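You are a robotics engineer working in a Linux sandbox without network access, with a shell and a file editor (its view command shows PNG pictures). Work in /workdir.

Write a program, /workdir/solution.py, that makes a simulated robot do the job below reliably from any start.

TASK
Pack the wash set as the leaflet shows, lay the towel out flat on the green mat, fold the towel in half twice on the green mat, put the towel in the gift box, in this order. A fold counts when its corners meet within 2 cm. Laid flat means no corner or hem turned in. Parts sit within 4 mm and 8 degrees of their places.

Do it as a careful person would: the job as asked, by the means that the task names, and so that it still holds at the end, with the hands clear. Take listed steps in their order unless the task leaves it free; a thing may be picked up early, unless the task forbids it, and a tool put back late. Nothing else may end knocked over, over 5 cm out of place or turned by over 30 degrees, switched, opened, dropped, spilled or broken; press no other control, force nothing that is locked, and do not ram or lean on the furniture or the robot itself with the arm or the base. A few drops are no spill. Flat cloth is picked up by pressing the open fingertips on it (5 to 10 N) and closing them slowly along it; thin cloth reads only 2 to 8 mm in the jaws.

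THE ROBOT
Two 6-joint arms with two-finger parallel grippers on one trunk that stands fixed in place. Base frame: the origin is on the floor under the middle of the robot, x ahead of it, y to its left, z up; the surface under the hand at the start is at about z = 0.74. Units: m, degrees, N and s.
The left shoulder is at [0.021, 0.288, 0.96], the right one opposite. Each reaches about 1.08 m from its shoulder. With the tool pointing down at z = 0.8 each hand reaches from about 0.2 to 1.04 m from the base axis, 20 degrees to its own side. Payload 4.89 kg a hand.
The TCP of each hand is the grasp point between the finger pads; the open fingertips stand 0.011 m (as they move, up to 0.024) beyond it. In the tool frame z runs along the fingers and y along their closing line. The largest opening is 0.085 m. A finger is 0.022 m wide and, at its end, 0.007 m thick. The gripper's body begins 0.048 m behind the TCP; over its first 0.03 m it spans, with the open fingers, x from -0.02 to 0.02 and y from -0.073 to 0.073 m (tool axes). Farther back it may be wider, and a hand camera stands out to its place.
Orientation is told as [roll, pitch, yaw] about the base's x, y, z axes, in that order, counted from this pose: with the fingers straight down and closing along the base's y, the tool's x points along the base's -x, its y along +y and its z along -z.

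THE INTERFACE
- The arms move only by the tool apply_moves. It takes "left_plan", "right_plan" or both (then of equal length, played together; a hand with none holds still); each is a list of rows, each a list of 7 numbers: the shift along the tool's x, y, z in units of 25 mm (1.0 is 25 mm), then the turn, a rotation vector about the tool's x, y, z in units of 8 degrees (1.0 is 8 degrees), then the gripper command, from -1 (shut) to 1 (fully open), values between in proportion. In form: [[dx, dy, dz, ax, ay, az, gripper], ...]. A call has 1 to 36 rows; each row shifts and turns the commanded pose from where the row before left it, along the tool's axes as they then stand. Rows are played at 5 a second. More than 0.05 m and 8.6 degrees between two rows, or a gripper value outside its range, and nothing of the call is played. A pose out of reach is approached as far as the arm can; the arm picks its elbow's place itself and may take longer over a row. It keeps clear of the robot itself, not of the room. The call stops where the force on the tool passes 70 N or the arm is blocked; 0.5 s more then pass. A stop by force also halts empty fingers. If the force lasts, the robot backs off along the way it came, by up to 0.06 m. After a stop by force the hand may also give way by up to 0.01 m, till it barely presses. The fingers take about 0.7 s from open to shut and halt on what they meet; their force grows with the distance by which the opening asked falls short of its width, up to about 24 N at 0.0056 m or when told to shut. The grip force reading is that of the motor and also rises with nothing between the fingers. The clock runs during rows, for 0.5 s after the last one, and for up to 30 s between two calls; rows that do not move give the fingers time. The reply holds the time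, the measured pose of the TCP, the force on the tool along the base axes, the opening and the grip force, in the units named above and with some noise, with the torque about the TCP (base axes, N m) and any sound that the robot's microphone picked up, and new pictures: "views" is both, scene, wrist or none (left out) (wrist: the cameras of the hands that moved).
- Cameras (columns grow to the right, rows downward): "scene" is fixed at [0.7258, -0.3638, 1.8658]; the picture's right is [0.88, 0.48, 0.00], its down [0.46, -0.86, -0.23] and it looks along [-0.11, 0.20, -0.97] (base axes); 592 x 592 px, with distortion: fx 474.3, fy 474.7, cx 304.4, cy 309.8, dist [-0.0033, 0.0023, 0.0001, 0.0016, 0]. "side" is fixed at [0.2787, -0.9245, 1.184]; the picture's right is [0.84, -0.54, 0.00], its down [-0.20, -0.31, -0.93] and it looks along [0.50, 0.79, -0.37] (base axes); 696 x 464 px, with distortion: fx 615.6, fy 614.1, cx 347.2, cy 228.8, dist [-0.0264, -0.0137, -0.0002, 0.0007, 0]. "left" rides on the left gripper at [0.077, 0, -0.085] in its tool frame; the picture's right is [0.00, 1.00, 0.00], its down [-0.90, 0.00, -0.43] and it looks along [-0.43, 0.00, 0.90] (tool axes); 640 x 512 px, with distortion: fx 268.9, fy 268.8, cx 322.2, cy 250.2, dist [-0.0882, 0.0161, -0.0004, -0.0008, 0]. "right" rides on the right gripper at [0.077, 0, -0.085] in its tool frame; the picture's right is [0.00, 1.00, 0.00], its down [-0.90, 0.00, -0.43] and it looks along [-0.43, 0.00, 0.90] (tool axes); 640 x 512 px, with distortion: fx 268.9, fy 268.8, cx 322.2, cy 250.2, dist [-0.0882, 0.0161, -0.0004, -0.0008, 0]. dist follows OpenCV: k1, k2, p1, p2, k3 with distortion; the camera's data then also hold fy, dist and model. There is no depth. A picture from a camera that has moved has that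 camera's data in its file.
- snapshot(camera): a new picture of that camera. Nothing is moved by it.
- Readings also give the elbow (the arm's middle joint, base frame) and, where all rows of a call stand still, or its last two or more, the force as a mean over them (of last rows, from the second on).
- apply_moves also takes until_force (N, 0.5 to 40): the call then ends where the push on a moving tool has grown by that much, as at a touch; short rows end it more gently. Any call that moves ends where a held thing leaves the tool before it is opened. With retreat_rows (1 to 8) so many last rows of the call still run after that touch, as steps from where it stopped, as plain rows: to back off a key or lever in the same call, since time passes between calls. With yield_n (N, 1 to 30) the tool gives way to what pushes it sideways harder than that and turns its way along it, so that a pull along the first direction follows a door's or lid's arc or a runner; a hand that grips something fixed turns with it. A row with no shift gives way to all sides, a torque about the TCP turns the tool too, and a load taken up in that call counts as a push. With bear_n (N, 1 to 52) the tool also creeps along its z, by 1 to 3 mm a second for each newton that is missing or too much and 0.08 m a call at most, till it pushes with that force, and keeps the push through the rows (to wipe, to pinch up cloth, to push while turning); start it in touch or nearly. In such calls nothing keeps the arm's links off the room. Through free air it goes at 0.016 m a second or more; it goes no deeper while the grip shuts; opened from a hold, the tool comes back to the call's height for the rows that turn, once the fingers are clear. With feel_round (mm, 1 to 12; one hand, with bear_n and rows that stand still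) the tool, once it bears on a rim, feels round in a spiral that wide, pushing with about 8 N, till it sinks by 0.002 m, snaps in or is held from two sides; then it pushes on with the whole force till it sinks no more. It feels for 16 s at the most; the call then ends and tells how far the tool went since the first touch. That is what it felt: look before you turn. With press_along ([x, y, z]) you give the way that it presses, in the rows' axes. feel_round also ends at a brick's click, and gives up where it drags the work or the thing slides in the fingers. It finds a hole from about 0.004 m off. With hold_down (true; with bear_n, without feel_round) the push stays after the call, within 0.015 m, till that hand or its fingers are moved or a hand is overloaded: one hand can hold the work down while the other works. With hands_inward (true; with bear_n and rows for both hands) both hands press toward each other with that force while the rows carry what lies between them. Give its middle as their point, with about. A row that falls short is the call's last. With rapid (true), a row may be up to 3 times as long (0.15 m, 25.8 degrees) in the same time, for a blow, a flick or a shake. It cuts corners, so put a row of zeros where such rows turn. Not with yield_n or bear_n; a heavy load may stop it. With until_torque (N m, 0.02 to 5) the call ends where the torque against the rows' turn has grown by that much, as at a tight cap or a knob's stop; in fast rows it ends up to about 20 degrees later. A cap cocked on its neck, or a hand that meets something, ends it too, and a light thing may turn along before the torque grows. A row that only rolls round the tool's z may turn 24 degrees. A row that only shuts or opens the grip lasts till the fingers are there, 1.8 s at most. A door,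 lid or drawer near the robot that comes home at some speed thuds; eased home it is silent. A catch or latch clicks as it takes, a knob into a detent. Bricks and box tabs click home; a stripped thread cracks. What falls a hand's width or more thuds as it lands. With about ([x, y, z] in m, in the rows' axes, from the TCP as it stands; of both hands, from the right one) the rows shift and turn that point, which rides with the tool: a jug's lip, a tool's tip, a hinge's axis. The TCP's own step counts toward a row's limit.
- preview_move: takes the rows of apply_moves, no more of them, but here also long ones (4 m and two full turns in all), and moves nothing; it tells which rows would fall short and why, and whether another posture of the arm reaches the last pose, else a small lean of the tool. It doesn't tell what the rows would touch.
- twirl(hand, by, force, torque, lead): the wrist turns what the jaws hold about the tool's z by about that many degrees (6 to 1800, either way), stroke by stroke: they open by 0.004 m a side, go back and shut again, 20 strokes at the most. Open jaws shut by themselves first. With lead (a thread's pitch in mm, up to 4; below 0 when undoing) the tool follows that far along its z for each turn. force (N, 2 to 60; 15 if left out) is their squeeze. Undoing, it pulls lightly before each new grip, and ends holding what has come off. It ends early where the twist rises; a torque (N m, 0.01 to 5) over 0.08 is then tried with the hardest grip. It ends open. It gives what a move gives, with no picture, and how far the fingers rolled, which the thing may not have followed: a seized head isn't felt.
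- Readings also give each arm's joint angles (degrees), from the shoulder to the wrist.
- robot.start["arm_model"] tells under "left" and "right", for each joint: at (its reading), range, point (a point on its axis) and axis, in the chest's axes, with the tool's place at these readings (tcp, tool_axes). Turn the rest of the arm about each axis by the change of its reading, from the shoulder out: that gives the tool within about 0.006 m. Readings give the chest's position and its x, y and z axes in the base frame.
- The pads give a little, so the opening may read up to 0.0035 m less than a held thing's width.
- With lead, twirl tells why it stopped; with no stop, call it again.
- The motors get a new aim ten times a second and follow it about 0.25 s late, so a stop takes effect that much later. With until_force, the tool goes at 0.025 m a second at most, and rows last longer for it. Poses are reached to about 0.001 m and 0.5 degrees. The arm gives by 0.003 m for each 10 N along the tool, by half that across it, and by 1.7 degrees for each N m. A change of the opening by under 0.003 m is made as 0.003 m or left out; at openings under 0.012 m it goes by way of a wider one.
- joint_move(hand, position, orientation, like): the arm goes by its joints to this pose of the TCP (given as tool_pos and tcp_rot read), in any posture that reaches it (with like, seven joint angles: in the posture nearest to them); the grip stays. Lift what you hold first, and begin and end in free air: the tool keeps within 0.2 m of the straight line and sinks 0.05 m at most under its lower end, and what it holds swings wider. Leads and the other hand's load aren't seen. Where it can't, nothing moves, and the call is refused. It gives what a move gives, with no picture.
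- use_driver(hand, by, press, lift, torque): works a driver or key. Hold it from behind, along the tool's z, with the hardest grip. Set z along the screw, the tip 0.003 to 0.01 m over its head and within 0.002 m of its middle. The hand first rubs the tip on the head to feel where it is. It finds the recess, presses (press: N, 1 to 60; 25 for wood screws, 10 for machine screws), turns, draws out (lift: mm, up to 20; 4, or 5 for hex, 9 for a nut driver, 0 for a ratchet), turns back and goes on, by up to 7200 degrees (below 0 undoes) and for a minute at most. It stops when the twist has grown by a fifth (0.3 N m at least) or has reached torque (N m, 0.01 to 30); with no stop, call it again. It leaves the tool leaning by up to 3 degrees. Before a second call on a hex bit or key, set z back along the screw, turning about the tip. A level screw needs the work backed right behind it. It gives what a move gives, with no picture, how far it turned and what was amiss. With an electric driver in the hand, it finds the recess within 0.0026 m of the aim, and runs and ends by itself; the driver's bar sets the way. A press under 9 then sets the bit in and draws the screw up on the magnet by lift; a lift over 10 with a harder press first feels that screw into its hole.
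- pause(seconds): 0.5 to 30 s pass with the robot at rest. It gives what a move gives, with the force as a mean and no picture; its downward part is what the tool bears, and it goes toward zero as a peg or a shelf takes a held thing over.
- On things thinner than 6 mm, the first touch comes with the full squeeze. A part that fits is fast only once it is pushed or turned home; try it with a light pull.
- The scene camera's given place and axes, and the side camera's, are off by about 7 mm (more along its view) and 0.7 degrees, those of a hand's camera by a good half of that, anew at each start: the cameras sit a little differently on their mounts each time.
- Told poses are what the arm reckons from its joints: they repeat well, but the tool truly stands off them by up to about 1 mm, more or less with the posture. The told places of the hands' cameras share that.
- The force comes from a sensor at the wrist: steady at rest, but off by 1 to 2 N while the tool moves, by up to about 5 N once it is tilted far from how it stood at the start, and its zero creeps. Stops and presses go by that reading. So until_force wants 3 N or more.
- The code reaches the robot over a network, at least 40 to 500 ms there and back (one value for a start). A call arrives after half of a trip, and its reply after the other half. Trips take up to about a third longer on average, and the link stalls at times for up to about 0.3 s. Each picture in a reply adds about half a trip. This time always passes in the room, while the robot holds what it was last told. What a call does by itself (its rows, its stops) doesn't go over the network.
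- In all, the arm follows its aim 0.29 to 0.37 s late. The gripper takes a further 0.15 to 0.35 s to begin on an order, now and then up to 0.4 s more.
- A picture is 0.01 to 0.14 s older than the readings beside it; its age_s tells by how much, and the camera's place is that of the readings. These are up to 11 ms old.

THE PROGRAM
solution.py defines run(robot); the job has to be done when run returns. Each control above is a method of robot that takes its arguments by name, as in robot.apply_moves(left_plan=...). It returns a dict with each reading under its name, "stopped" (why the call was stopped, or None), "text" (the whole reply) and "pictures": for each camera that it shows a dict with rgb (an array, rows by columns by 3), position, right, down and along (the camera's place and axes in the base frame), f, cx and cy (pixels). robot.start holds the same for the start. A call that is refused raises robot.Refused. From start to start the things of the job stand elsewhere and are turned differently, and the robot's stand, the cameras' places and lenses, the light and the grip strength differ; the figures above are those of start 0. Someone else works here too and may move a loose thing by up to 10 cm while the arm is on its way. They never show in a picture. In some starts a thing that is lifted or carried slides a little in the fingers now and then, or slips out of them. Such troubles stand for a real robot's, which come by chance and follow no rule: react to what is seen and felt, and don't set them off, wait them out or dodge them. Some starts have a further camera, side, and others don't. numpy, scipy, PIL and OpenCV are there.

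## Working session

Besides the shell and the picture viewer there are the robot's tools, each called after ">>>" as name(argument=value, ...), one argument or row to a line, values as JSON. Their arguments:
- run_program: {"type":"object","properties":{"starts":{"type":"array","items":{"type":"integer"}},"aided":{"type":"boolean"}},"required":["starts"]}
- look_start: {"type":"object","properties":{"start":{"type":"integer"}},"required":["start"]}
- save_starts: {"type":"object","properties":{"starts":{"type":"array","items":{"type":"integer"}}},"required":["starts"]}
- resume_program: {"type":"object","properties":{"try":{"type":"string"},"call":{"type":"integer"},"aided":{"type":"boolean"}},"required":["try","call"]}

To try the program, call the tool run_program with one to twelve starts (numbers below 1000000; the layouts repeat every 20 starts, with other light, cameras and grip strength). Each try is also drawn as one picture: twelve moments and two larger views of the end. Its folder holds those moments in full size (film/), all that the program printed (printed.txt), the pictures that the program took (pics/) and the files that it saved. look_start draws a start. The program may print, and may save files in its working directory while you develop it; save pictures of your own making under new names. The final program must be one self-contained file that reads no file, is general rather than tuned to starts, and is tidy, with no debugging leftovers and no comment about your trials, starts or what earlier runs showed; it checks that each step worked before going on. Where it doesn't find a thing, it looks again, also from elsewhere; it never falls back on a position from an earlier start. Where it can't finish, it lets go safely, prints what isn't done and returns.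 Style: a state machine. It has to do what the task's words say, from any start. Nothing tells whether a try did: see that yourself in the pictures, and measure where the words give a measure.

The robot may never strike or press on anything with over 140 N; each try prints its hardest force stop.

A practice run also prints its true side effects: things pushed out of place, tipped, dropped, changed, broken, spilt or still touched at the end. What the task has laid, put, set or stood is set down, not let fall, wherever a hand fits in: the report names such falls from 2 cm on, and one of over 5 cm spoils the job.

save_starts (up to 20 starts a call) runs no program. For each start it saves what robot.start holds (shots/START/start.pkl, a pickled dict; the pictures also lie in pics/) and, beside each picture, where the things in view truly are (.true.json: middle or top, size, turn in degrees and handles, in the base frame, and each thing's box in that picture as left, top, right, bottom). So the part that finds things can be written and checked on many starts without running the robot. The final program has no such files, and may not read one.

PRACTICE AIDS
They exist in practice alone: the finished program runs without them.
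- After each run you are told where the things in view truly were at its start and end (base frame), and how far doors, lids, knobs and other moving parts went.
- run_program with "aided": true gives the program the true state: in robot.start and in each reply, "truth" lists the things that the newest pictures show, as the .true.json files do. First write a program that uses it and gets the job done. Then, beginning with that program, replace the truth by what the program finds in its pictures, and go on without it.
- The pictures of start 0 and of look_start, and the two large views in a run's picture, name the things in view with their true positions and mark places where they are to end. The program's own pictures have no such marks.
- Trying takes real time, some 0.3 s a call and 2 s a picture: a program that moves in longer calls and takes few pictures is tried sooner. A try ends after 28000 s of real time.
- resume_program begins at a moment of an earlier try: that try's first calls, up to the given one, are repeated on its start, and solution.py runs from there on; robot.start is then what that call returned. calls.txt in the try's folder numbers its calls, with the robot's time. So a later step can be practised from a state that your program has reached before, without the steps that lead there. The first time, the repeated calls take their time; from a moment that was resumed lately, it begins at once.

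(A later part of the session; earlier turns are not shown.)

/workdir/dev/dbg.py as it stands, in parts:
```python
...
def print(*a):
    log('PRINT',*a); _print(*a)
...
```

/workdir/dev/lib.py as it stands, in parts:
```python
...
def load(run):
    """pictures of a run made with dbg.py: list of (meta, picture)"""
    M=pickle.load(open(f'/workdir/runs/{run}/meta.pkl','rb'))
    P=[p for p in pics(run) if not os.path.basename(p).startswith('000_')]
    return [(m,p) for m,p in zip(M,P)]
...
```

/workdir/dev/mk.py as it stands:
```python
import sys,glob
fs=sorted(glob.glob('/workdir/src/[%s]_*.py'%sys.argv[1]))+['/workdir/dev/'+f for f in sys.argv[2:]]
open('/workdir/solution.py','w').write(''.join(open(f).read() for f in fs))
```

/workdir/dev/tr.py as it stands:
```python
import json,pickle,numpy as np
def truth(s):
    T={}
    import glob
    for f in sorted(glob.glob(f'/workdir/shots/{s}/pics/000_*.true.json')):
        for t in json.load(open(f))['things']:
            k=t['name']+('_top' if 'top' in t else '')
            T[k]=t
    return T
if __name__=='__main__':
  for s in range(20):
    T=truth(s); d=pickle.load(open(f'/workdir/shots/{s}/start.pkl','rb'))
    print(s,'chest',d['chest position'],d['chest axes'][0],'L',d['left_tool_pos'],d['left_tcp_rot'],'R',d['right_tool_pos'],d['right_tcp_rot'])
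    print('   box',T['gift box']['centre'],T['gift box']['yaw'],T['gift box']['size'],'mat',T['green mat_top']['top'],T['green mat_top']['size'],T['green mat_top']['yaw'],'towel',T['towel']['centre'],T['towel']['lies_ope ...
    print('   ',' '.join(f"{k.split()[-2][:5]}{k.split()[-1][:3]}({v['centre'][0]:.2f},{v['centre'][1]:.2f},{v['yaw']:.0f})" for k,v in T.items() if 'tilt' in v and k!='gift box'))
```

>>> run_program(
  starts=[130,131,133,134,135,136,137,143,144,145,146,148],
  aided=true,
)

```text
start 130: the program ran to its end; ended at 242 s after 91 calls; force stops 0; side effects: none; picture: runs/029_start130/film.png
truly, at the start (base frame, m): tooth mug middle [0.539, -0.594, 0.785], turned -151.0 degrees; shampoo bottle middle [0.567, -0.229, 0.786], turned -111.0 degrees; shower gel bottle middle [0.515, -0.516, 0.786], turned 114.0 degrees; toothpaste tube middle [0.565, -0.458, 0.793], turned 6.0 degrees; travel toothbrush middle [0.572, -0.418, 0.797], turned -90.0 degrees; guest soap middle [0.495, -0.367, 0.773], turned 89.0 degrees; floss pack middle [0.551, -0.332, 0.769], turned -15.0 degrees; towel middle [0.699, 0.331, 0.757], its own corners [[0.663, 0.415, 0.744], [0.757, 0.329, 0.742], [0.693, 0.193, 0.745], [0.589, 0.366, 0.744]], 37% lying open; green mat top [0.67, 0.005, 0.742], turned -90.0 degrees; gift box top [0.725, -0.318, 0.744], turned -90.0 degrees; gift box middle [0.725, -0.38, 0.76], turned -90.0 degrees
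truly, at the end (base frame, m): tooth mug middle [0.539, -0.594, 0.785], turned -151.0 degrees; shampoo bottle middle [0.567, -0.229, 0.786], turned -111.0 degrees; shower gel bottle middle [0.515, -0.516, 0.786], turned 114.0 degrees; toothpaste tube middle [0.565, -0.458, 0.793], turned 6.0 degrees; travel toothbrush middle [0.572, -0.418, 0.797], turned -90.0 degrees; guest soap middle [0.495, -0.367, 0.773], turned 89.0 degrees; floss pack middle [0.551, -0.332, 0.769], turned -15.0 degrees; towel middle [0.721, -0.316, 0.756], its own corners [[0.644, -0.382, 0.76], [0.645, -0.382, 0.753], [0.649, -0.381, 0.747], [0.657, -0.387, 0.764]], 26% lying open; green mat top [0.67, 0.005, 0.742], turned -90.0 degrees; gift box top [0.725, -0.318, 0.744], turned -90.0 degrees
check_fold*2

start 131: the program ran to its end; ended at 264 s after 91 calls; force stops 0; side effects: none; picture: runs/029_start131/film.png
truly, at the start (base frame, m): tooth mug middle [0.809, -0.554, 0.785], turned -83.0 degrees; shampoo bottle middle [0.721, -0.149, 0.787], turned 100.0 degrees; shower gel bottle middle [0.716, -0.397, 0.786], turned -8.0 degrees; toothpaste tube middle [0.692, -0.474, 0.793], turned -76.0 degrees; travel toothbrush middle [0.767, -0.403, 0.797], turned -77.0 degrees; guest soap middle [0.749, -0.299, 0.773], turned 10.0 degrees; floss pack middle [0.694, -0.217, 0.769], turned -75.0 degrees; towel middle [0.841, 0.357, 0.758], its own corners [[0.846, 0.446, 0.744], [0.891, 0.331, 0.743], [0.768, 0.228, 0.745], [0.768, 0.423, 0.744]], 37% lying open; green mat top [0.87, 0.055, 0.742], turned -90.0 degrees; gift box top [0.925, -0.268, 0.744], turned -90.0 degrees; gift box middle [0.925, -0.33, 0.76], turned -90.0 degrees
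truly, at the end (base frame, m): tooth mug middle [0.809, -0.554, 0.785], turned -83.0 degrees; shampoo bottle middle [0.721, -0.149, 0.787], turned 100.0 degrees; shower gel bottle middle [0.716, -0.397, 0.786], turned -8.0 degrees; toothpaste tube middle [0.692, -0.474, 0.793], turned -76.0 degrees; travel toothbrush middle [0.767, -0.403, 0.797], turned -77.0 degrees; guest soap middle [0.749, -0.299, 0.773], turned 10.0 degrees; floss pack middle [0.694, -0.217, 0.769], turned -75.0 degrees; towel middle [0.922, -0.265, 0.756], its own corners [[0.846, -0.332, 0.76], [0.848, -0.335, 0.753], [0.854, -0.332, 0.747], [0.86, -0.338, 0.764]], 26% lying open; green mat top [0.87, 0.055, 0.742], turned -90.0 degrees; gift box top [0.925, -0.268, 0.744], turned -90.0 degrees
check_fold*2

start 133: the program ran to its end; ended at 391 s after 130 calls; force stops 0; side effects: none; picture: runs/029_start133/film.png
truly, at the start (base frame, m): tooth mug middle [0.645, -0.449, 0.785], turned 163.0 degrees; shampoo bottle middle [0.639, -0.366, 0.786], turned 60.0 degrees; shower gel bottle middle [0.657, -0.193, 0.786], turned 41.0 degrees; toothpaste tube middle [0.593, -0.114, 0.793], turned -73.0 degrees; travel toothbrush middle [0.686, -0.305, 0.797], turned -102.0 degrees; guest soap middle [0.591, -0.187, 0.773], turned -156.0 degrees; floss pack middle [0.597, -0.279, 0.769], turned 142.0 degrees; towel middle [0.709, 0.383, 0.757], its own corners [[0.68, 0.471, 0.745], [0.767, 0.373, 0.743], [0.686, 0.24, 0.745], [0.612, 0.422, 0.744]], 38% lying open; green mat top [0.77, 0.105, 0.742], turned -90.0 degrees; gift box top [0.825, -0.218, 0.744], turned -90.0 degrees
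truly, at the end (base frame, m): tooth mug middle [0.645, -0.449, 0.785], turned 163.0 degrees; shampoo bottle middle [0.639, -0.366, 0.786], turned 60.0 degrees; shower gel bottle middle [0.657, -0.193, 0.786], turned 41.0 degrees; toothpaste tube middle [0.593, -0.114, 0.793], turned -73.0 degrees; travel toothbrush middle [0.686, -0.305, 0.797], turned -102.0 degrees; guest soap middle [0.591, -0.187, 0.773], turned -156.0 degrees; floss pack middle [0.597, -0.279, 0.769], turned 142.0 degrees; towel middle [0.821, -0.216, 0.756], its own corners [[0.744, -0.282, 0.761], [0.745, -0.285, 0.752], [0.752, -0.283, 0.747], [0.757, -0.282, 0.765]], 26% lying open; green mat top [0.77, 0.105, 0.742], turned -90.0 degrees; gift box top [0.825, -0.218, 0.744], turned -90.0 degrees
spread*3 fold_first*2 check_fold*2

start 134: the program ran to its end; ended at 231 s after 91 calls; force stops 0; side effects: none; picture: runs/029_start134/film.png
truly, at the start (base frame, m): tooth mug middle [0.695, -0.58, 0.785], turned 9.0 degrees; shampoo bottle middle [0.676, -0.471, 0.786], turned 70.0 degrees; shower gel bottle middle [0.656, -0.201, 0.786], turned -176.0 degrees; toothpaste tube middle [0.711, -0.295, 0.793], turned 126.0 degrees; travel toothbrush middle [0.735, -0.412, 0.797], turned -74.0 degrees; guest soap middle [0.688, -0.361, 0.773], turned 112.0 degrees; floss pack middle [0.66, -0.262, 0.769], turned -84.0 degrees; towel middle [0.852, 0.294, 0.758], its own corners [[0.854, 0.385, 0.744], [0.904, 0.27, 0.743], [0.781, 0.162, 0.745], [0.776, 0.355, 0.743]], 38% lying open; green mat top [0.82, 0.005, 0.742], turned -90.0 degrees; gift box top [0.875, -0.318, 0.744], turned -90.0 degrees; gift box middle [0.875, -0.38, 0.76], turned -90.0 degrees
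truly, at the end (base frame, m): tooth mug middle [0.695, -0.58, 0.785], turned 9.0 degrees; shampoo bottle middle [0.676, -0.471, 0.786], turned 70.0 degrees; shower gel bottle middle [0.656, -0.201, 0.786], turned -176.0 degrees; toothpaste tube middle [0.711, -0.295, 0.793], turned 123.0 degrees; travel toothbrush middle [0.735, -0.412, 0.797], turned -74.0 degrees; guest soap middle [0.688, -0.361, 0.773], turned 112.0 degrees; floss pack middle [0.66, -0.262, 0.769], turned -84.0 degrees; towel middle [0.872, -0.314, 0.756], its own corners [[0.798, -0.383, 0.759], [0.801, -0.385, 0.752], [0.81, -0.388, 0.747], [0.807, -0.383, 0.765]], 26% lying open; green mat top [0.82, 0.005, 0.742], turned -90.0 degrees; gift box top [0.875, -0.318, 0.744], turned -90.0 degrees
check_fold*2

start 135: the program ran to its end; ended at 218 s after 91 calls; force stops 0; side effects: none; picture: runs/029_start135/film.png
truly, at the start (base frame, m): tooth mug middle [0.767, -0.582, 0.785], turned -18.0 degrees; shampoo bottle middle [0.766, -0.211, 0.786], turned -46.0 degrees; shower gel bottle middle [0.693, -0.42, 0.786], turned 70.0 degrees; toothpaste tube middle [0.703, -0.264, 0.793], turned -3.0 degrees; travel toothbrush middle [0.76, -0.379, 0.797], turned -88.0 degrees; guest soap middle [0.757, -0.309, 0.773], turned -76.0 degrees; floss pack middle [0.704, -0.185, 0.769], turned -93.0 degrees; towel middle [0.806, 0.359, 0.758], its own corners [[0.779, 0.446, 0.745], [0.858, 0.348, 0.742], [0.777, 0.223, 0.745], [0.713, 0.405, 0.743]], 36% lying open; green mat top [0.87, 0.055, 0.742], turned -90.0 degrees; gift box top [0.925, -0.268, 0.744], turned -90.0 degrees; gift box middle [0.925, -0.33, 0.76], turned -90.0 degrees
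truly, at the end (base frame, m): tooth mug middle [0.767, -0.582, 0.785], turned -18.0 degrees; shampoo bottle middle [0.766, -0.211, 0.786], turned -46.0 degrees; shower gel bottle middle [0.693, -0.42, 0.786], turned 70.0 degrees; toothpaste tube middle [0.703, -0.264, 0.793], turned -3.0 degrees; travel toothbrush middle [0.76, -0.379, 0.797], turned -88.0 degrees; guest soap middle [0.757, -0.309, 0.773], turned -76.0 degrees; floss pack middle [0.704, -0.185, 0.769], turned -93.0 degrees; towel middle [0.921, -0.268, 0.756], its own corners [[0.847, -0.337, 0.757], [0.846, -0.336, 0.752], [0.856, -0.338, 0.747], [0.86, -0.339, 0.764]], 26% lying open; green mat top [0.87, 0.055, 0.742], turned -90.0 degrees; gift box top [0.925, -0.268, 0.744], turned -90.0 degrees
check_fold*2

start 136: the program ran to its end; ended at 248 s after 101 calls; force stops 0; side effects: none; picture: runs/029_start136/film.png
truly, at the start (base frame, m): tooth mug middle [0.55, -0.498, 0.785], turned 36.0 degrees; shampoo bottle middle [0.576, -0.127, 0.786], turned -149.0 degrees; shower gel bottle middle [0.547, -0.401, 0.786], turned 29.0 degrees; toothpaste tube middle [0.545, -0.267, 0.793], turned 180.0 degrees; travel toothbrush middle [0.485, -0.279, 0.797], turned -78.0 degrees; guest soap middle [0.511, -0.139, 0.773], turned 179.0 degrees; floss pack middle [0.537, -0.203, 0.769], turned 75.0 degrees; towel middle [0.685, 0.378, 0.758], its own corners [[0.651, 0.461, 0.745], [0.74, 0.37, 0.742], [0.677, 0.244, 0.745], [0.591, 0.413, 0.743]], 36% lying open; green mat top [0.67, 0.105, 0.742], turned -90.0 degrees; gift box top [0.725, -0.218, 0.744], turned -90.0 degrees; gift box middle [0.725, -0.28, 0.76], turned -90.0 degrees
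truly, at the end (base frame, m): tooth mug middle [0.55, -0.498, 0.785], turned 36.0 degrees; shampoo bottle middle [0.576, -0.127, 0.786], turned -149.0 degrees; shower gel bottle middle [0.547, -0.401, 0.786], turned 29.0 degrees; toothpaste tube middle [0.545, -0.267, 0.793], turned 180.0 degrees; travel toothbrush middle [0.485, -0.279, 0.797], turned -78.0 degrees; guest soap middle [0.511, -0.139, 0.773], turned 179.0 degrees; floss pack middle [0.537, -0.203, 0.769], turned 75.0 degrees; towel middle [0.722, -0.217, 0.756], its own corners [[0.648, -0.285, 0.757], [0.646, -0.28, 0.749], [0.654, -0.285, 0.747], [0.655, -0.287, 0.764]], 27% lying open; green mat top [0.67, 0.105, 0.742], turned -90.0 degrees; gift box top [0.725, -0.218, 0.744], turned -90.0 degrees
drag*2 check_fold*2

start 137: the program ran to its end; ended at 212 s after 91 calls; force stops 0; side effects: none; picture: runs/029_start137/film.png
truly, at the start (base frame, m): tooth mug middle [0.711, -0.363, 0.785], turned -103.0 degrees; shampoo bottle middle [0.606, -0.044, 0.786], turned 89.0 degrees; shower gel bottle middle [0.65, -0.266, 0.786], turned -64.0 degrees; toothpaste tube middle [0.708, -0.048, 0.793], turned -15.0 degrees; travel toothbrush middle [0.729, -0.119, 0.797], turned -94.0 degrees; guest soap middle [0.645, -0.14, 0.773], turned -131.0 degrees; floss pack middle [0.712, -0.174, 0.769], turned -56.0 degrees; towel middle [0.831, 0.468, 0.757], its own corners [[0.787, 0.55, 0.745], [0.888, 0.472, 0.742], [0.821, 0.318, 0.745], [0.72, 0.495, 0.744]], 39% lying open; green mat top [0.82, 0.205, 0.742], turned -90.0 degrees; gift box top [0.875, -0.118, 0.744], turned -90.0 degrees; gift box middle [0.875, -0.18, 0.76], turned -90.0 degrees
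truly, at the end (base frame, m): tooth mug middle [0.711, -0.363, 0.785], turned -103.0 degrees; shampoo bottle middle [0.606, -0.044, 0.786], turned 89.0 degrees; shower gel bottle middle [0.65, -0.266, 0.786], turned -64.0 degrees; toothpaste tube middle [0.708, -0.048, 0.793], turned -15.0 degrees; travel toothbrush middle [0.682, -0.089, 0.75], turned -13.0 degrees; guest soap middle [0.644, -0.14, 0.773], turned -130.0 degrees; floss pack middle [0.712, -0.174, 0.769], turned -56.0 degrees; towel middle [0.873, -0.117, 0.756], its own corners [[0.794, -0.182, 0.759], [0.798, -0.189, 0.751], [0.807, -0.184, 0.747], [0.806, -0.183, 0.765]], 27% lying open; green mat top [0.82, 0.205, 0.742], turned -90.0 degrees; gift box top [0.875, -0.118, 0.744], turned -90.0 degrees
check_fold*2

start 143: the program ran to its end; ended at 233 s after 91 calls; force stops 0; side effects: none; picture: runs/029_start143/film.png
truly, at the start (base frame, m): tooth mug middle [0.508, -0.223, 0.785], turned 44.0 degrees; shampoo bottle middle [0.55, -0.039, 0.786], turned -28.0 degrees; shower gel bottle middle [0.571, -0.312, 0.786], turned -108.0 degrees; toothpaste tube middle [0.513, -0.37, 0.793], turned -112.0 degrees; travel toothbrush middle [0.506, -0.127, 0.797], turned -116.0 degrees; guest soap middle [0.721, -0.423, 0.773], turned 87.0 degrees; floss pack middle [0.547, -0.119, 0.769], turned -96.0 degrees; towel middle [0.605, 0.449, 0.758], its own corners [[0.61, 0.538, 0.744], [0.655, 0.422, 0.743], [0.535, 0.32, 0.745], [0.532, 0.512, 0.743]], 37% lying open; green mat top [0.67, 0.205, 0.742], turned -90.0 degrees; gift box top [0.725, -0.118, 0.744], turned -90.0 degrees; gift box middle [0.725, -0.18, 0.76], turned -90.0 degrees
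truly, at the end (base frame, m): tooth mug middle [0.508, -0.223, 0.785], turned 44.0 degrees; shampoo bottle middle [0.55, -0.039, 0.786], turned -28.0 degrees; shower gel bottle middle [0.571, -0.312, 0.786], turned -108.0 degrees; toothpaste tube middle [0.513, -0.37, 0.793], turned -112.0 degrees; travel toothbrush middle [0.506, -0.127, 0.797], turned -116.0 degrees; guest soap middle [0.721, -0.423, 0.773], turned 87.0 degrees; floss pack middle [0.547, -0.119, 0.769], turned -96.0 degrees; towel middle [0.724, -0.112, 0.757], its own corners [[0.646, -0.18, 0.757], [0.65, -0.177, 0.751], [0.66, -0.179, 0.747], [0.655, -0.182, 0.767]], 28% lying open; green mat top [0.67, 0.205, 0.742], turned -90.0 degrees; gift box top [0.725, -0.118, 0.744], turned -90.0 degrees
check_fold*2

start 144: the program ran to its end; ended at 221 s after 96 calls; force stops 0; side effects: none; picture: runs/029_start144/film.png
truly, at the start (base frame, m): tooth mug middle [0.687, -0.471, 0.785], turned -111.0 degrees; shampoo bottle middle [0.653, -0.11, 0.786], turned 24.0 degrees; shower gel bottle middle [0.645, -0.347, 0.786], turned -9.0 degrees; toothpaste tube middle [0.725, -0.211, 0.793], turned -164.0 degrees; travel toothbrush middle [0.676, -0.3, 0.797], turned -93.0 degrees; guest soap middle [0.629, -0.163, 0.773], turned -10.0 degrees; floss pack middle [0.714, -0.15, 0.769], turned 143.0 degrees; towel middle [0.801, 0.359, 0.759], its own corners [[0.825, 0.445, 0.744], [0.838, 0.321, 0.742], [0.7, 0.261, 0.745], [0.755, 0.454, 0.743]], 37% lying open; green mat top [0.82, 0.105, 0.742], turned -90.0 degrees; gift box top [0.875, -0.218, 0.744], turned -90.0 degrees; gift box middle [0.875, -0.28, 0.76], turned -90.0 degrees
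truly, at the end (base frame, m): tooth mug middle [0.687, -0.471, 0.785], turned -111.0 degrees; shampoo bottle middle [0.653, -0.11, 0.786], turned 24.0 degrees; shower gel bottle middle [0.645, -0.347, 0.786], turned -9.0 degrees; toothpaste tube middle [0.726, -0.211, 0.793], turned -162.0 degrees; travel toothbrush middle [0.676, -0.3, 0.797], turned -93.0 degrees; guest soap middle [0.629, -0.163, 0.773], turned -10.0 degrees; floss pack middle [0.714, -0.15, 0.769], turned 143.0 degrees; towel middle [0.873, -0.214, 0.757], its own corners [[0.798, -0.277, 0.76], [0.8, -0.283, 0.753], [0.802, -0.284, 0.747], [0.812, -0.287, 0.761]], 26% lying open; green mat top [0.82, 0.105, 0.742], turned -90.0 degrees; gift box top [0.875, -0.219, 0.744], turned -90.0 degrees
spread*2 check_fold*2

start 145: the program ran to its end; ended at 215 s after 91 calls; force stops 0; side effects: none; picture: runs/029_start145/film.png
truly, at the start (base frame, m): tooth mug middle [0.623, -0.402, 0.785], turned -177.0 degrees; shampoo bottle middle [0.664, -0.189, 0.786], turned 11.0 degrees; shower gel bottle middle [0.744, -0.547, 0.786], turned -156.0 degrees; toothpaste tube middle [0.706, -0.131, 0.793], turned -45.0 degrees; travel toothbrush middle [0.686, -0.241, 0.797], turned -74.0 degrees; guest soap middle [0.661, -0.317, 0.773], turned -68.0 degrees; floss pack middle [0.713, -0.413, 0.769], turned -167.0 degrees; towel middle [0.786, 0.403, 0.759], its own corners [[0.785, 0.491, 0.744], [0.837, 0.38, 0.742], [0.737, 0.278, 0.745], [0.708, 0.461, 0.744]], 36% lying open; green mat top [0.82, 0.105, 0.742], turned -90.0 degrees; gift box top [0.875, -0.218, 0.744], turned -90.0 degrees; gift box middle [0.875, -0.28, 0.76], turned -90.0 degrees
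truly, at the end (base frame, m): tooth mug middle [0.623, -0.402, 0.785], turned -177.0 degrees; shampoo bottle middle [0.664, -0.189, 0.786], turned 11.0 degrees; shower gel bottle middle [0.744, -0.547, 0.786], turned -156.0 degrees; toothpaste tube middle [0.706, -0.131, 0.793], turned -45.0 degrees; travel toothbrush middle [0.686, -0.241, 0.797], turned -74.0 degrees; guest soap middle [0.661, -0.317, 0.773], turned -68.0 degrees; floss pack middle [0.713, -0.413, 0.769], turned -167.0 degrees; towel middle [0.873, -0.217, 0.757], its own corners [[0.797, -0.285, 0.758], [0.796, -0.282, 0.752], [0.804, -0.284, 0.747], [0.808, -0.288, 0.765]], 26% lying open; green mat top [0.82, 0.105, 0.742], turned -90.0 degrees; gift box top [0.875, -0.218, 0.744], turned -90.0 degrees
check_fold*2

start 146: the program ran to its end; ended at 268 s after 114 calls; force stops 0; side effects: ws paste on the floor; picture: runs/029_start146/film.png
truly, at the start (base frame, m): tooth mug middle [0.733, -0.352, 0.785], turned -85.0 degrees; shampoo bottle middle [0.695, -0.163, 0.786], turned 81.0 degrees; shower gel bottle middle [0.674, -0.274, 0.786], turned -60.0 degrees; toothpaste tube middle [0.71, -0.028, 0.793], turned 147.0 degrees; travel toothbrush middle [0.778, -0.254, 0.797], turned -75.0 degrees; guest soap middle [0.717, -0.218, 0.773], turned 161.0 degrees; floss pack middle [0.769, -0.111, 0.769], turned 48.0 degrees; towel middle [0.81, 0.483, 0.758], its own corners [[0.809, 0.573, 0.744], [0.863, 0.461, 0.743], [0.746, 0.35, 0.745], [0.732, 0.545, 0.744]], 37% lying open; green mat top [0.87, 0.205, 0.742], turned -90.0 degrees; gift box top [0.925, -0.118, 0.744], turned -90.0 degrees
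truly, at the end (base frame, m): tooth mug middle [0.733, -0.352, 0.785], turned -85.0 degrees; shampoo bottle middle [0.695, -0.163, 0.786], turned 81.0 degrees; shower gel bottle middle [0.674, -0.274, 0.786], turned -60.0 degrees; toothpaste tube middle [0.72, -0.175, 0.009], turned -102.0 degrees; travel toothbrush middle [0.778, -0.254, 0.797], turned -75.0 degrees; guest soap middle [0.717, -0.218, 0.773], turned 161.0 degrees; floss pack middle [0.769, -0.111, 0.769], turned 48.0 degrees; towel middle [0.923, -0.117, 0.756], its own corners [[0.847, -0.187, 0.758], [0.846, -0.187, 0.748], [0.852, -0.178, 0.747], [0.863, -0.185, 0.766]], 26% lying open; green mat top [0.87, 0.205, 0.742], turned -90.0 degrees; gift box top [0.925, -0.118, 0.744], turned -90.0 degrees
drag*3 spread*2 check_fold*2

start 148: the program ran to its end; ended at 216 s after 91 calls; force stops 0; side effects: none; picture: runs/029_start148/film.png
truly, at the start (base frame, m): tooth mug middle [0.761, -0.538, 0.785], turned 99.0 degrees; shampoo bottle middle [0.741, -0.417, 0.786], turned 61.0 degrees; shower gel bottle middle [0.675, -0.169, 0.786], turned 28.0 degrees; toothpaste tube middle [0.758, -0.309, 0.793], turned -45.0 degrees; travel toothbrush middle [0.738, -0.358, 0.797], turned -80.0 degrees; guest soap middle [0.754, -0.189, 0.773], turned -118.0 degrees; floss pack middle [0.688, -0.269, 0.769], turned -97.0 degrees; towel middle [0.915, 0.367, 0.757], its own corners [[0.931, 0.455, 0.743], [0.957, 0.333, 0.743], [0.829, 0.259, 0.743], [0.856, 0.445, 0.744]], 37% lying open; green mat top [0.87, 0.055, 0.742], turned -90.0 degrees; gift box top [0.925, -0.268, 0.744], turned -90.0 degrees; gift box middle [0.925, -0.33, 0.76], turned -90.0 degrees
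truly, at the end (base frame, m): tooth mug middle [0.761, -0.538, 0.785], turned 99.0 degrees; shampoo bottle middle [0.741, -0.417, 0.786], turned 61.0 degrees; shower gel bottle middle [0.675, -0.169, 0.786], turned 28.0 degrees; toothpaste tube middle [0.758, -0.309, 0.793], turned -45.0 degrees; travel toothbrush middle [0.738, -0.358, 0.797], turned -80.0 degrees; guest soap middle [0.754, -0.189, 0.773], turned -118.0 degrees; floss pack middle [0.688, -0.269, 0.769], turned -97.0 degrees; towel middle [0.922, -0.267, 0.756], its own corners [[0.844, -0.332, 0.761], [0.847, -0.336, 0.752], [0.853, -0.332, 0.747], [0.858, -0.338, 0.764]], 26% lying open; green mat top [0.87, 0.055, 0.742], turned -90.0 degrees; gift box top [0.925, -0.268, 0.744], turned -90.0 degrees
check_fold*2
```

```bash
cd /workdir/dev; python3 cz.py 029; grep -h "hem" ../runs/029_*/log.txt | awk '{printf "%.1f ", $2*1000; if(NR%2==0) printf "| "}'; echo; cat > t92.py <<'E'
from lib import *
for r,n in(('029_start146','toothpaste tube'),('029_start137','travel toothbrush')):
    last=None
    for i,(m,p) in enumerate(load(r)):
        c=m['truth'].get(n,{}).get('centre')
        if c!=last or 'Tcheck_over' in m['tag'] or 'Tlay' in m['tag']: print(r,i+1,m['tag'],c); last=c
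E
python3 t92.py; grep -n "STATE take_packet" -A8 ../runs/029_start146/log.txt | cut -c1-230; ls ../runs/029_start146/film
```

```text
130 L 1,-9    R 1,-2    est 11 |F2 1,-2 0,-8 2,5 =13 est 13 |box 1,-4 1,-5 6,8 =14 est 14
131 L -2,-7   R 1,-3    est  8 |F2 1,-3 -2,-9 2,3 =13 est 12 |box 3,-6 0,-8 6,6 =15 est 13
133
133 L 6,-9    R 2,-5    est 11 |F2 1,-5 -2,-6 -5,2 =9 est 11 |box 2,-7 -1,-8 -1,5 =13 est 12
134 L 6,-10   R -6,-3   est 13 |F2 -6,-3 -11,-11 -14,-1 =16 est 14 |box -3,-9 -5,-12 -5,-3 =13 est 10
135 L 3,-7    R -3,-6   est  9 |F2 -2,-6 -1,-6 -3,4 =10 est 10 |box -2,-10 -1,-9 1,4 =14 est 14
136 L 1,-10   R -4,-3   est 13 |F2 -3,-4 0,-3 -2,2 =6 est 2 |box -5,-8 0,-6 2,1 =11 est 9
137 L 5,-10   R 0,-6    est 12 |F2 1,-7 -4,-9 -7,-2 =10 est 10 |box 5,-9 -2,-13 -1,-1 =13 est 12
143 L 4,-11   R -2,-4   est 12 |F2 -3,-4 -1,-12 -6,-4 =12 est 10 |box -2,-10 1,-14 3,-5 =14 est 9
144 L -6,-2   R -2,-1   est  3 |F2 -2,0 -8,-5 -1,7 =14 est 14 |box -1,-2 -7,-4 3,10 =17 est 18
145 L 1,-10   R -3,-5   est 12 |F2 -4,-6 2,-3 1,6 =13 est 9 |box -2,-8 1,-7 4,4 =13 est 11
146 L 9,-6    R 7,-3    est 13 |F2 8,-2 8,-3 0,14 =19 est 19 |box 9,-6 9,-5 7,11 =17 est 16
148 L 1,-6    R 2,-3    est  7 |F2 2,-3 -1,-7 1,5 =12 est 12 |box 4,-6 0,-9 6,5 =15 est 15
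-1.4 -0.5 | -2.4 0.5 | -4.2 0.5 | -4.2 -0.5 | -2.4 -0.5 | -2.8 -0.5 | -1.9 -0.5 | -3.3 -1.4 | -0.9 -0.5 | -2.4 0.5 | -2.4 -1.4 | -2.4 -1.4 | -2.4 -0.5 | 
029_start146 1 calibrate [0.71, -0.028, 0.793]
029_start146 21 Tspread [0.72, -0.175, 0.009]
029_start146 34 Tcheck_overhang [0.72, -0.175, 0.009]
029_start146 35 Tlay_packet [0.72, -0.175, 0.009]
029_start137 1 calibrate [0.729, -0.119, 0.797]
029_start137 27 Tcheck_overhang [0.729, -0.119, 0.797]
029_start137 28 Tlay_packet [0.729, -0.119, 0.797]
029_start137 29 Tcheck_packet [0.682, -0.089, 0.75]
201:STATE take_packet None
202-  [take_packet] t=230.2/608 l p=[0.4197, 0.5496, 1.0796] r=[-0.2, -0.3, 0.0] F=[-0.3, -0.3, -0.4] gap=0.0851 gf=0.1 r p=[0.6314, 0.1407, 0.8882] r=[44.9, 0.3, -91.1] F=[1.4, -2.6, 0.4] gap=0.0851 gf=0.0 
203-  [take_packet] t=231.8/609 r p=[0.63, 0.1409, 0.7501] r=[46.9, 0.1, -91.1] F=[1.4, -1.7, 0.9] gap=0.0851 gf=0.0 
204-  [take_packet] t=233.9/611 r p=[0.6645, 0.1396, 0.7497] r=[46.8, 0.0, -91.1] F=[0.6, -1.6, 0.4] gap=0.0851 gf=0.1 
205-  [take_packet] t=239.6/624 r p=[0.6335, 0.141, 0.7687] r=[40.4, 0.0, -91.6] F=[2.1, -2.3, 5.1] gap=0.0112 gf=21.6 
206-  [convey] t=243.1/634 r p=[0.7375, 0.1382, 0.9534] r=[44.6, 0.0, -91.1] F=[0.9, -2.1, 0.1] gap=0.0104 gf=20.5 
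207-STATE lay_packet None
208-  [convey] t=246.6/642 r p=[0.9028, -0.1163, 0.9567] r=[45.2, -0.3, -89.8] F=[1.1, -1.7, -0.2] gap=0.0104 gf=20.5 
209-   towel [[0.894, -0.182, 0.97], [0.888, -0.184, 0.957], [0.892, -0.177, 0.948], [0.914, -0.177, 0.973]] 0.14
00_0s.png
01_19s.png
02_33s.png
03_54s.png
04_73s.png
05_99s.png
06_113s.png
07_148s.png
08_168s.png
09_200s.png
10_224s.png
11_268s.png
```

View /workdir/runs/029_start146/film.png

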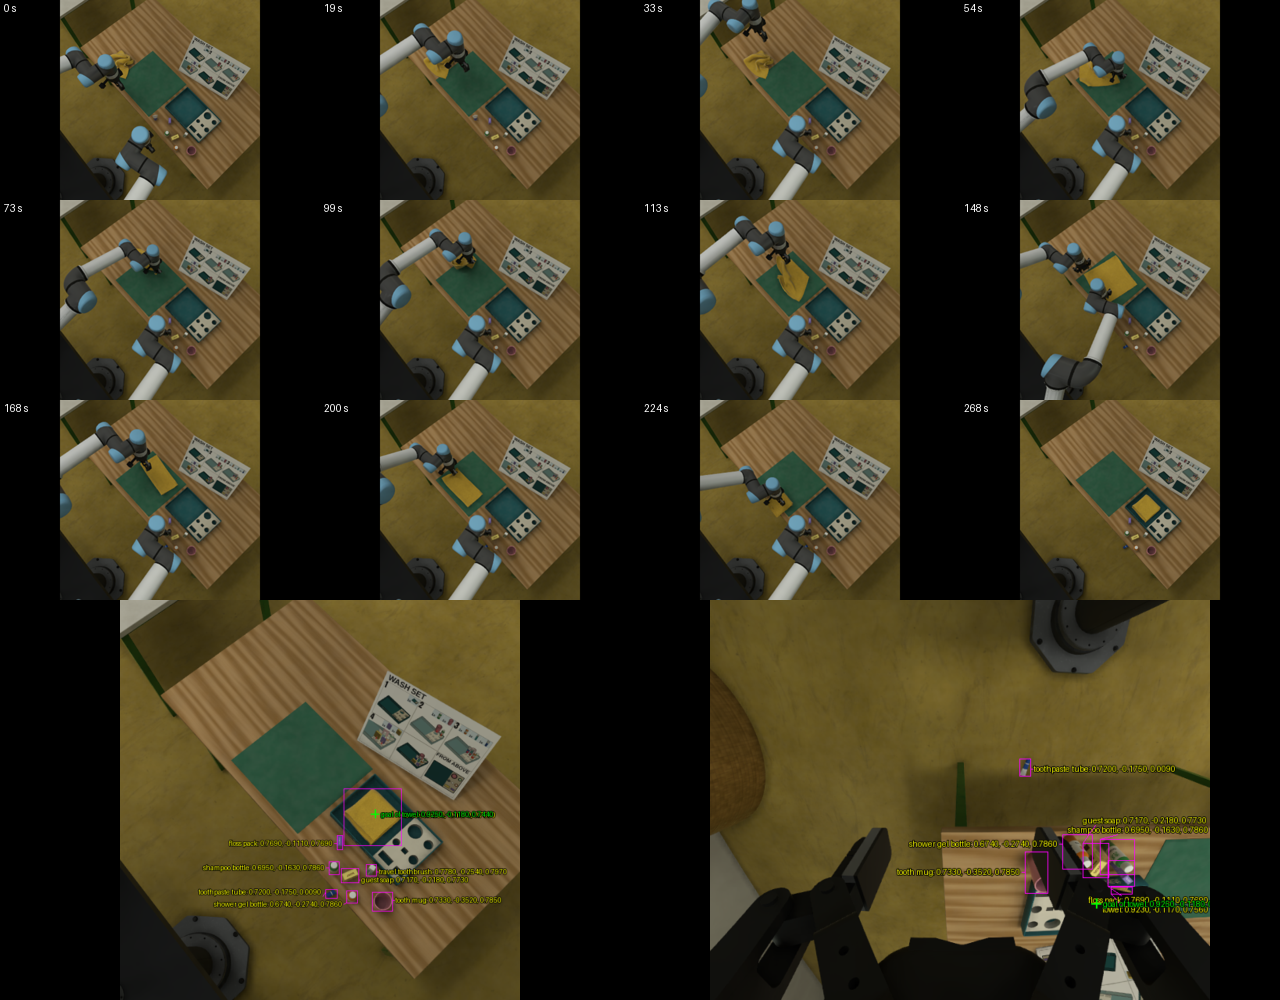

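```bash
cd /workdir; python3 dev/mk.py a-g; cp solution.py dev/solution_clean_1350.py; cat src/a_core.py src/b_marks.py
```

```text
"""Pack the wash set, lay the towel flat, fold it twice and put it in the gift box.

Lengths are in metres and angles in degrees, in the robot's base frame. A pose is a pair of a
position and a rotation matrix; a pose on the table is an array (x, y, yaw).
"""
import itertools
import math
from dataclasses import dataclass

import cv2
import numpy as np
from scipy.ndimage import (distance_transform_edt, gaussian_filter, gaussian_filter1d, map_coordinates,
                           maximum_filter, maximum_filter1d, minimum_filter, minimum_filter1d)
from scipy.optimize import least_squares, minimize
from scipy.spatial.transform import Rotation

TABLE = 0.74
UP = np.array([0.0, 0.0, 1.0])
HANDS = ('left', 'right')
SIDE = {'left': 1, 'right': -1}
SHOULDER = {hand: np.array([0.06, 0.42 * SIDE[hand], 0.96]) for hand in HANDS}
OPEN = 0.085


class Failed(Exception):
    """A step of the job cannot be finished."""


# ---------------------------------------------------------------- geometry

def unit(v):
    return np.asarray(v, float) / np.linalg.norm(v)


def wrap(angle, period=360.0):
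    return (angle + period / 2) % period - period / 2


def heading(v):
    return math.degrees(math.atan2(v[1], v[0]))


def direction(angle):
    return np.array([math.cos(math.radians(angle)), math.sin(math.radians(angle))])


def left_of(v):
    return np.array([-v[1], v[0]])


def at_height(xy, z):
    xy = np.asarray(xy, float)[..., :2]
    return np.concatenate([xy, np.broadcast_to(z, xy.shape[:-1])[..., None]], axis=-1)


def turn(axis, angle):
    return Rotation.from_rotvec(np.asarray(axis, float) * angle, degrees=True).as_matrix()


def rotation_vector(R):
    return Rotation.from_matrix(R).as_rotvec(degrees=True)


def compose(outer, inner):
    return outer[0] + outer[1] @ inner[0], outer[1] @ inner[1]


def inverse(pose):
    return -pose[0] @ pose[1], pose[1].T


def to_base(place, points):
    """Base coordinates of points that are given relative to a pose on the table."""
    u = direction(place[2])
    return np.asarray(points) @ np.array([u, left_of(u)]) + place[:2]


def to_local(place, points):
    u = direction(place[2])
    return (np.asarray(points)[..., :2] - place[:2]) @ np.array([u, left_of(u)]).T


def orientation(rpy):
    return Rotation.from_euler('xyz', rpy, degrees=True).as_matrix() @ np.diag([-1.0, 1.0, -1.0])


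def tool(yaw=0.0, tilt=0.0):
    """Fingers down; a positive tilt points them away from the camera's side."""
    return orientation([0.0, -tilt, yaw])


def tip_reach(width):
    """How far the fingertips stand beyond the TCP at this opening."""
    return math.sqrt(0.0575 ** 2 - (width / 2 - 0.0057) ** 2) - 0.033


def tcp_for(tip, R, width):
    return np.asarray(tip, float) - R[:, 2] * tip_reach(width)


def finger_points(width):
    """Points on the outside of both fingers and their linkage, from the tips, in tool axes."""
    w = width / 2
    profile = ((0.0, 0.011, w + 0.007), (0.014, 0.011, w + 0.008), (0.028, 0.011, w + 0.01),
               (0.037, 0.014, w + 0.017), (0.046, 0.02, w + 0.031), (0.06, 0.02, max(w + 0.031, 0.045)),
               (0.085, 0.02, max(w + 0.031, 0.064)))
    return np.array([(x, side * y, -back) for back, half, outer in profile for side in (-1, 1)
                     for x in (-half, 0, half) for y in (outer, (outer + w) / 2, w + 1e-4)])


def finger_hulls(pose, width):
    points = finger_points(width)
    back = -points[:, 2]
    clouds = [points[(points[:, 1] * side > 0) & (back > near) & (back < far)]
              for side in (-1, 1) for near, far in ((-1, 0.03), (0.02, 0.04), (0.03, 0.07), (0.05, 1))]
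    return [pose[0] + (cloud + UP * tip_reach(width)) @ pose[1].T for cloud in clouds + [points[back > 0.07]]]


def within_reach(hand, tcp, R, limit=0.803):
    """Whether upper arm and forearm span the way to this pose without being fully stretched."""
    side = SIDE[hand]
    wrist = np.asarray(tcp) - 0.242 * R[:, 2] - SHOULDER[hand]
    azimuth = heading(wrist) + side * math.degrees(math.asin(min(1.0, 0.134 / np.hypot(*wrist[:2]))))
    across = at_height(left_of(direction(azimuth)), 0.0)
    return np.linalg.norm(wrist - 0.1 * unit(np.cross(R[:, 2], across)) + side * 0.134 * across) < limit


# ---------------------------------------------------------------- cameras

class View:
    """A picture with its camera; `mount` corrects the told place (shift, turn; camera axes)."""

    def __init__(self, picture, mount=np.zeros(6)):
        self.picture = picture
        self.rgb = picture['rgb']
        self.hidden = np.zeros(self.rgb.shape[:2], np.uint8)
        told = np.array([picture['right'], picture['down'], picture['along']], float).T
        self.position = np.array(picture['position']) + told @ mount[:3]
        self.axes = told @ Rotation.from_rotvec(mount[3:]).as_matrix()
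        self.focal = np.array([picture['f'], picture.get('fy', picture['f'])])
        self.centre = np.array([picture['cx'], picture['cy']])
        self.dist = np.array(picture.get('dist', [0.0] * 5), float)

    def remounted(self, mount):
        view = View(self.picture, mount)
        view.hidden = self.hidden
        return view

    def silhouette(self, clouds, grow):
        """Where in the picture the convex hulls of these clouds of points are."""
        mask = np.zeros_like(self.hidden)
        for cloud in clouds:
            pixels = np.clip(self.project(cloud), -2000, 2000)
            cv2.fillConvexPoly(mask, cv2.convexHull(np.round(pixels).astype(np.int32)), 1)
        return cv2.dilate(mask, np.ones((2 * grow + 1,) * 2, np.uint8))

    def hide(self, clouds, grow):
        self.hidden = self.hidden | self.silhouette(clouds, grow)

    def distort(self, xy):
        k1, k2, p1, p2, k3 = self.dist
        x, y = xy[..., 0], xy[..., 1]
        r2 = np.minimum(x * x + y * y, 4.0)
        gain = 1 + r2 * (k1 + r2 * (k2 + r2 * k3))
        return np.stack([x * gain + 2 * p1 * x * y + p2 * (r2 + 2 * x * x),
                         y * gain + 2 * p2 * x * y + p1 * (r2 + 2 * y * y)], axis=-1)

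    def project(self, points):
        local = (points - self.position) @ self.axes
        return self.distort(local[..., :2] / np.maximum(local[..., 2:], 1e-4)) * self.focal + self.centre

    def on_plane(self, pixels, z):
        """Where the rays through these pixels meet the level plane at height z."""
        seen = (np.asarray(pixels, float) - self.centre) / self.focal
        xy = seen
        for _ in range(10):
            xy = xy + seen - self.distort(xy)
        rays = at_height(xy, 1.0) @ self.axes.T
        return self.position[:2] + rays[..., :2] * (z - self.position[2]) / rays[..., 2:]

    def shows(self, pixels):
        """Which of these pixels lie in the picture with nothing known in front of them."""
        inside = ((pixels > 2) & (pixels < np.array(self.rgb.shape[1::-1]) - 3)).all(axis=-1)
        return inside & (self.sample(self.hidden, pixels) == 0)

    def sample(self, image, pixels):
        """The image's values at an array of pixels, zero outside the picture."""
        grid = pixels.astype(np.float32).reshape(-1, pixels.shape[-2], 2)
        values = cv2.remap(image, grid, None, cv2.INTER_LINEAR)
        return values.reshape(pixels.shape[:-1] + image.shape[2:])

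    def plan(self, image, grid, z):
        """The image as seen from straight above, on a grid of (x, y) at height z."""
        return self.sample(image, self.project(at_height(grid, z)))


def grid_round(centre, half, cell):
    xs, ys = (c + np.arange(-round(h / cell), round(h / cell) + 1) * cell for c, h in zip(centre, half))
    return np.stack(np.meshgrid(xs, ys, indexing='ij'), axis=-1)


# ---------------------------------------------------------------- arms

def step(left=None, right=None, speed=0.2, rows=1):
    """One leg of a move. Each hand takes (position, rotation, opening); None keeps a value."""
    return {'left': left, 'right': right, 'speed': speed, 'rows': rows}


def grip_command(width):
    return float(np.clip(2 * width / OPEN - 1, -1, 1))


def steadied(asked, measured):
    """The best guess of the commanded pose; an arm that has arrived stands a little off it."""
    shift, spin = measured[0] - asked[0], rotation_vector(asked[1].T @ measured[1])
    if np.linalg.norm(shift) > 0.0018 or np.linalg.norm(spin) > 0.8:
        return measured
    return asked[0] + 0.3 * shift, asked[1] @ turn(spin, 0.3)


class Arms:
    """Moves the hands through poses in the base frame and keeps the newest readings."""

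    def __init__(self, robot):
        self.robot = robot
        self.reading = robot.start
        self.aim = {hand: self.pose(hand) for hand in HANDS}
        self.opening = {hand: OPEN for hand in HANDS}
        self.mount = {camera: np.zeros(6) for camera in (*HANDS, 'scene')}

    def pose(self, hand):
        return np.array(self.reading[hand + '_tool_pos']), orientation(self.reading[hand + '_tcp_rot'])

    def gap(self, hand):
        return self.reading[hand + '_finger_gap']

    def push(self, hands):
        """The mean reading of the force with which these hands push along their fingers."""
        return float(np.mean([-self.pose(hand)[1][:, 2] @ self.reading[hand + '_force'] for hand in hands]))

    def arrived(self, targets, slack=0.006):
        """Whether the hands stand at these targets; a call ends unannounced at a row that is out of reach."""
        return all(np.linalg.norm(self.pose(hand)[0] - target[0]) < slack for hand, target in targets.items())

    def look(self, camera):
        view = View(self.robot.snapshot(camera=camera)['pictures'][camera], self.mount[camera])
        if camera in HANDS:
            view.hide(finger_hulls(self.pose(camera), self.gap(camera)), 3)
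        return view

    def play(self, plans, **options):
        """Plays rows; True if they ran to their end."""
        for first in range(0, len(next(iter(plans.values()))), 36):
            rows = {hand + '_plan': np.array(plan[first:first + 36]).tolist() for hand, plan in plans.items()}
            self.reading = self.robot.apply_moves(**rows, **options)
            if self.reading['stopped']:
                break
        self.aim.update({hand: self.pose(hand) for hand in plans})
        return not self.reading['stopped']

    def move(self, *steps, **options):
        hands = [hand for hand in HANDS if any(leg[hand] for leg in steps)]
        now = {hand: (*self.aim[hand], self.opening[hand]) for hand in hands}
        plans = {hand: [] for hand in hands}
        for leg in steps:
            goal = {hand: [old if new is None else new for old, new in zip(now[hand], leg[hand] or now[hand])]
                    for hand in hands}
            shift = {hand: np.asarray(goal[hand][0], float) - now[hand][0] for hand in hands}
            spin = {hand: rotation_vector(now[hand][1].T @ goal[hand][1]) for hand in hands}
            count = math.ceil(max([leg['rows']] + [np.linalg.norm(v) * 5 / leg['speed'] for v in shift.values()]
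                                  + [np.linalg.norm(v) / 8.4 for v in spin.values()]))
            for hand in hands:
                widths = np.linspace(now[hand][2], goal[hand][2], count + 1)[1:]
                for i, width in enumerate(widths):
                    R = now[hand][1] @ turn(spin[hand], i / count)
                    plans[hand].append([*(R.T @ shift[hand] / count / 0.025), *(spin[hand] / count / 8),
                                        grip_command(width)])
            now = goal
        finished = self.play(plans, **options)
        for hand in hands:
            p, R, self.opening[hand] = now[hand]
            self.aim[hand] = steadied((np.asarray(p, float), R), self.pose(hand))
        return finished

    def go(self, hand, *targets, speed=0.2, **options):
        return self.move(*[step(**{hand: target}, speed=speed) for target in targets], **options)

    def shift(self, hand, *shifts, **options):
        return self.go(hand, *[(p, None, None) for p in self.aim[hand][0] + np.cumsum(shifts, axis=0)], **options)

    def rise(self, hand, z, speed=0.15):
        if self.aim[hand][0][2] < z:
            self.go(hand, (at_height(self.aim[hand][0], z), None, None), speed=speed)

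    def grip(self, hand, width):
        return self.move(step(**{hand: (None, None, width)}), step(**{hand: (None, None, width)}, rows=2))


# ---------------------------------------------------------------- box, mat and camera mounts

BOX_HALF = np.array([0.11, 0.17])
BOX_FLOOR = TABLE + 0.004
BOX_RIM = TABLE + 0.04
INSERT_TOP = TABLE + 0.026
MAT_HALF = np.array([0.185, 0.19])
MAT_TOP = TABLE + 0.002

# The leaflet's plan from above: each pocket's middle in the box, and its radius or half sides.
POCKETS = {
    'mug': ((0.068, -0.078), (0.0262,)),
    'shampoo': ((0.068, -0.142), (0.01655,)),
    'toothpaste': ((-0.008, -0.061), (0.01305,)),
    'toothbrush': ((-0.008, -0.102), (0.0086, 0.0106)),
    'shower gel': ((-0.008, -0.144), (0.01655,)),
    'soap': ((-0.074, -0.076), (0.0123, 0.0263)),
    'floss': ((-0.074, -0.139), (0.0093, 0.0193)),
}


def rim(centre, half, count):
    """Points on a circle or a rectangle, with their outward normals."""
    if len(half) == 1:
        normals = np.array([direction(360 * i / count) for i in range(count)])
        return centre + normals * half[0], normals
    normals = np.repeat([[1.0, 0.0], [0.0, 1.0], [-1.0, 0.0], [0.0, -1.0]], count // 4, axis=0)
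    along = np.tile(np.linspace(-0.75, 0.75, count // 4), 4)[:, None]
    return centre + (normals + along * normals[:, ::-1]) * half, normals


def within(points, centre, half):
    if len(half) == 1:
        return np.linalg.norm(points - centre, axis=-1) < half[0]
    return (abs(points - centre) < half).all(axis=-1)


def redness(rgb):
    rgb = rgb.astype(np.float32)
    return rgb[..., 0] - rgb[..., 1]


def lightness(rgb):
    return rgb.astype(np.float32).mean(axis=-1)


def box_colours(points):
    picture = np.empty(points.shape[:-1] + (3,), np.float32)
    picture[:] = (140, 105, 65)
    picture[within(points, (0, 0), BOX_HALF)] = (25, 75, 80)
    picture[within(points, (0, -0.1045), (0.106, 0.0615))] = (170, 160, 140)
    for pocket in POCKETS.values():
        picture[within(points, *pocket)] = (40, 60, 60)
    return picture


def mat_colours(points):
    return np.where(within(points, (0, 0), MAT_HALF)[..., None], (45, 100, 70), (140, 105, 65)).astype(np.float32)


@dataclass
class Mark:
    """A flat thing of known outline; `contrast` rises along the outline's normals."""
    height: float
    half: np.ndarray
    colours: callable
    contrast: callable
    points: np.ndarray
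    normals: np.ndarray


def insert_mark(names):
    points, normals = zip(*[rim(*POCKETS[name], 28) for name in names])
    return Mark(INSERT_TOP, BOX_HALF, box_colours, lightness, np.vstack(points), np.vstack(normals))


MAT = Mark(MAT_TOP, MAT_HALF, mat_colours, redness, *rim((0, 0), MAT_HALF, 120))
BOX = Mark(BOX_RIM, BOX_HALF, box_colours, redness, *rim((0, 0), BOX_HALF, 120))


def search_mark(view, mark, centre=(0.8, -0.05), half=(0.45, 0.8), cell=0.003):
    """The rough pose of a mark in one picture, and how well it matches there (up to 1)."""
    grid = grid_round(centre, half, cell)
    above = view.plan(view.rgb, grid, mark.height).astype(np.float32)
    patch = grid_round((0, 0), mark.half + 0.015, cell)
    best = (None, -1.0)
    for yaw in range(-24, 25, 2):
        match = cv2.matchTemplate(above, mark.colours(to_local(np.array([0, 0, yaw]), patch)), cv2.TM_CCOEFF_NORMED)
        _, score, _, (col, row) = cv2.minMaxLoc(match)
        if score > best[1]:
            best = (np.array([*(grid[row, col] - patch[0, 0]), yaw]), score)
    return best


def find_edges(view, mark, place, reach):
    """Pixels at which the mark's outline is seen, and which of its points they belong to."""
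    offsets = np.linspace(-reach, reach, 41)
    lines = to_base(place, mark.points[:, None] + mark.normals[:, None] * offsets[:, None])
    pixels = view.project(at_height(lines, mark.height))
    profile = map_coordinates(mark.contrast(view.rgb), [pixels[..., 1], pixels[..., 0]], order=3)
    slope = gaussian_filter1d(profile, 0.0006 / (offsets[1] - offsets[0]), axis=1, order=1, mode='nearest')
    peak = slope.argmax(axis=1)
    good = view.shows(pixels).all(axis=1) & (peak > 1) & (peak < 39) & (profile[:, -1] > profile[:, 0] + 12)
    return pixels[good, peak[good]], good


def fit_mark(views, mark, place, reaches, calibrate=False):
    """Fits the mark's pose, and if asked the camera's mount, to the outline in these views.

    Returns pose, mount and the share of the outline in sight that agrees with them.
    """
    def seen(x):
        return [view.remounted(x[3:] / 1000) for view in views] if calibrate else views

    def pose(x):
        return place + x[:3] * (0.001, 0.001, 0.3)

    def misfit(x):
        gaps = [((to_local(pose(x), view.on_plane(pixels, mark.height)) - mark.points[good])
                 * mark.normals[good]).sum(axis=1) for view, (pixels, good) in zip(seen(x), edges)]
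        return np.concatenate([1000 * np.concatenate(gaps), (0.02, 0.02, 0.02 if calibrate else 0.2) * x[:3], 0.1 * x[3:]])

    x = np.zeros(9 if calibrate else 3)
    for reach in reaches:
        edges = [find_edges(view, mark, pose(x), reach) for view in seen(x)]
        x = least_squares(misfit, x, loss='cauchy', f_scale=150 * reach).x
    agreeing = (abs(misfit(x)[:-len(x)]) < 300 * reaches[-1]).sum()
    outline = at_height(to_base(pose(x), mark.points), mark.height)
    in_sight = sum(view.shows(view.project(outline)[None]).sum() for view in seen(x))
    return pose(x), x[3:] / 1000, agreeing / max(in_sight, 8)
```

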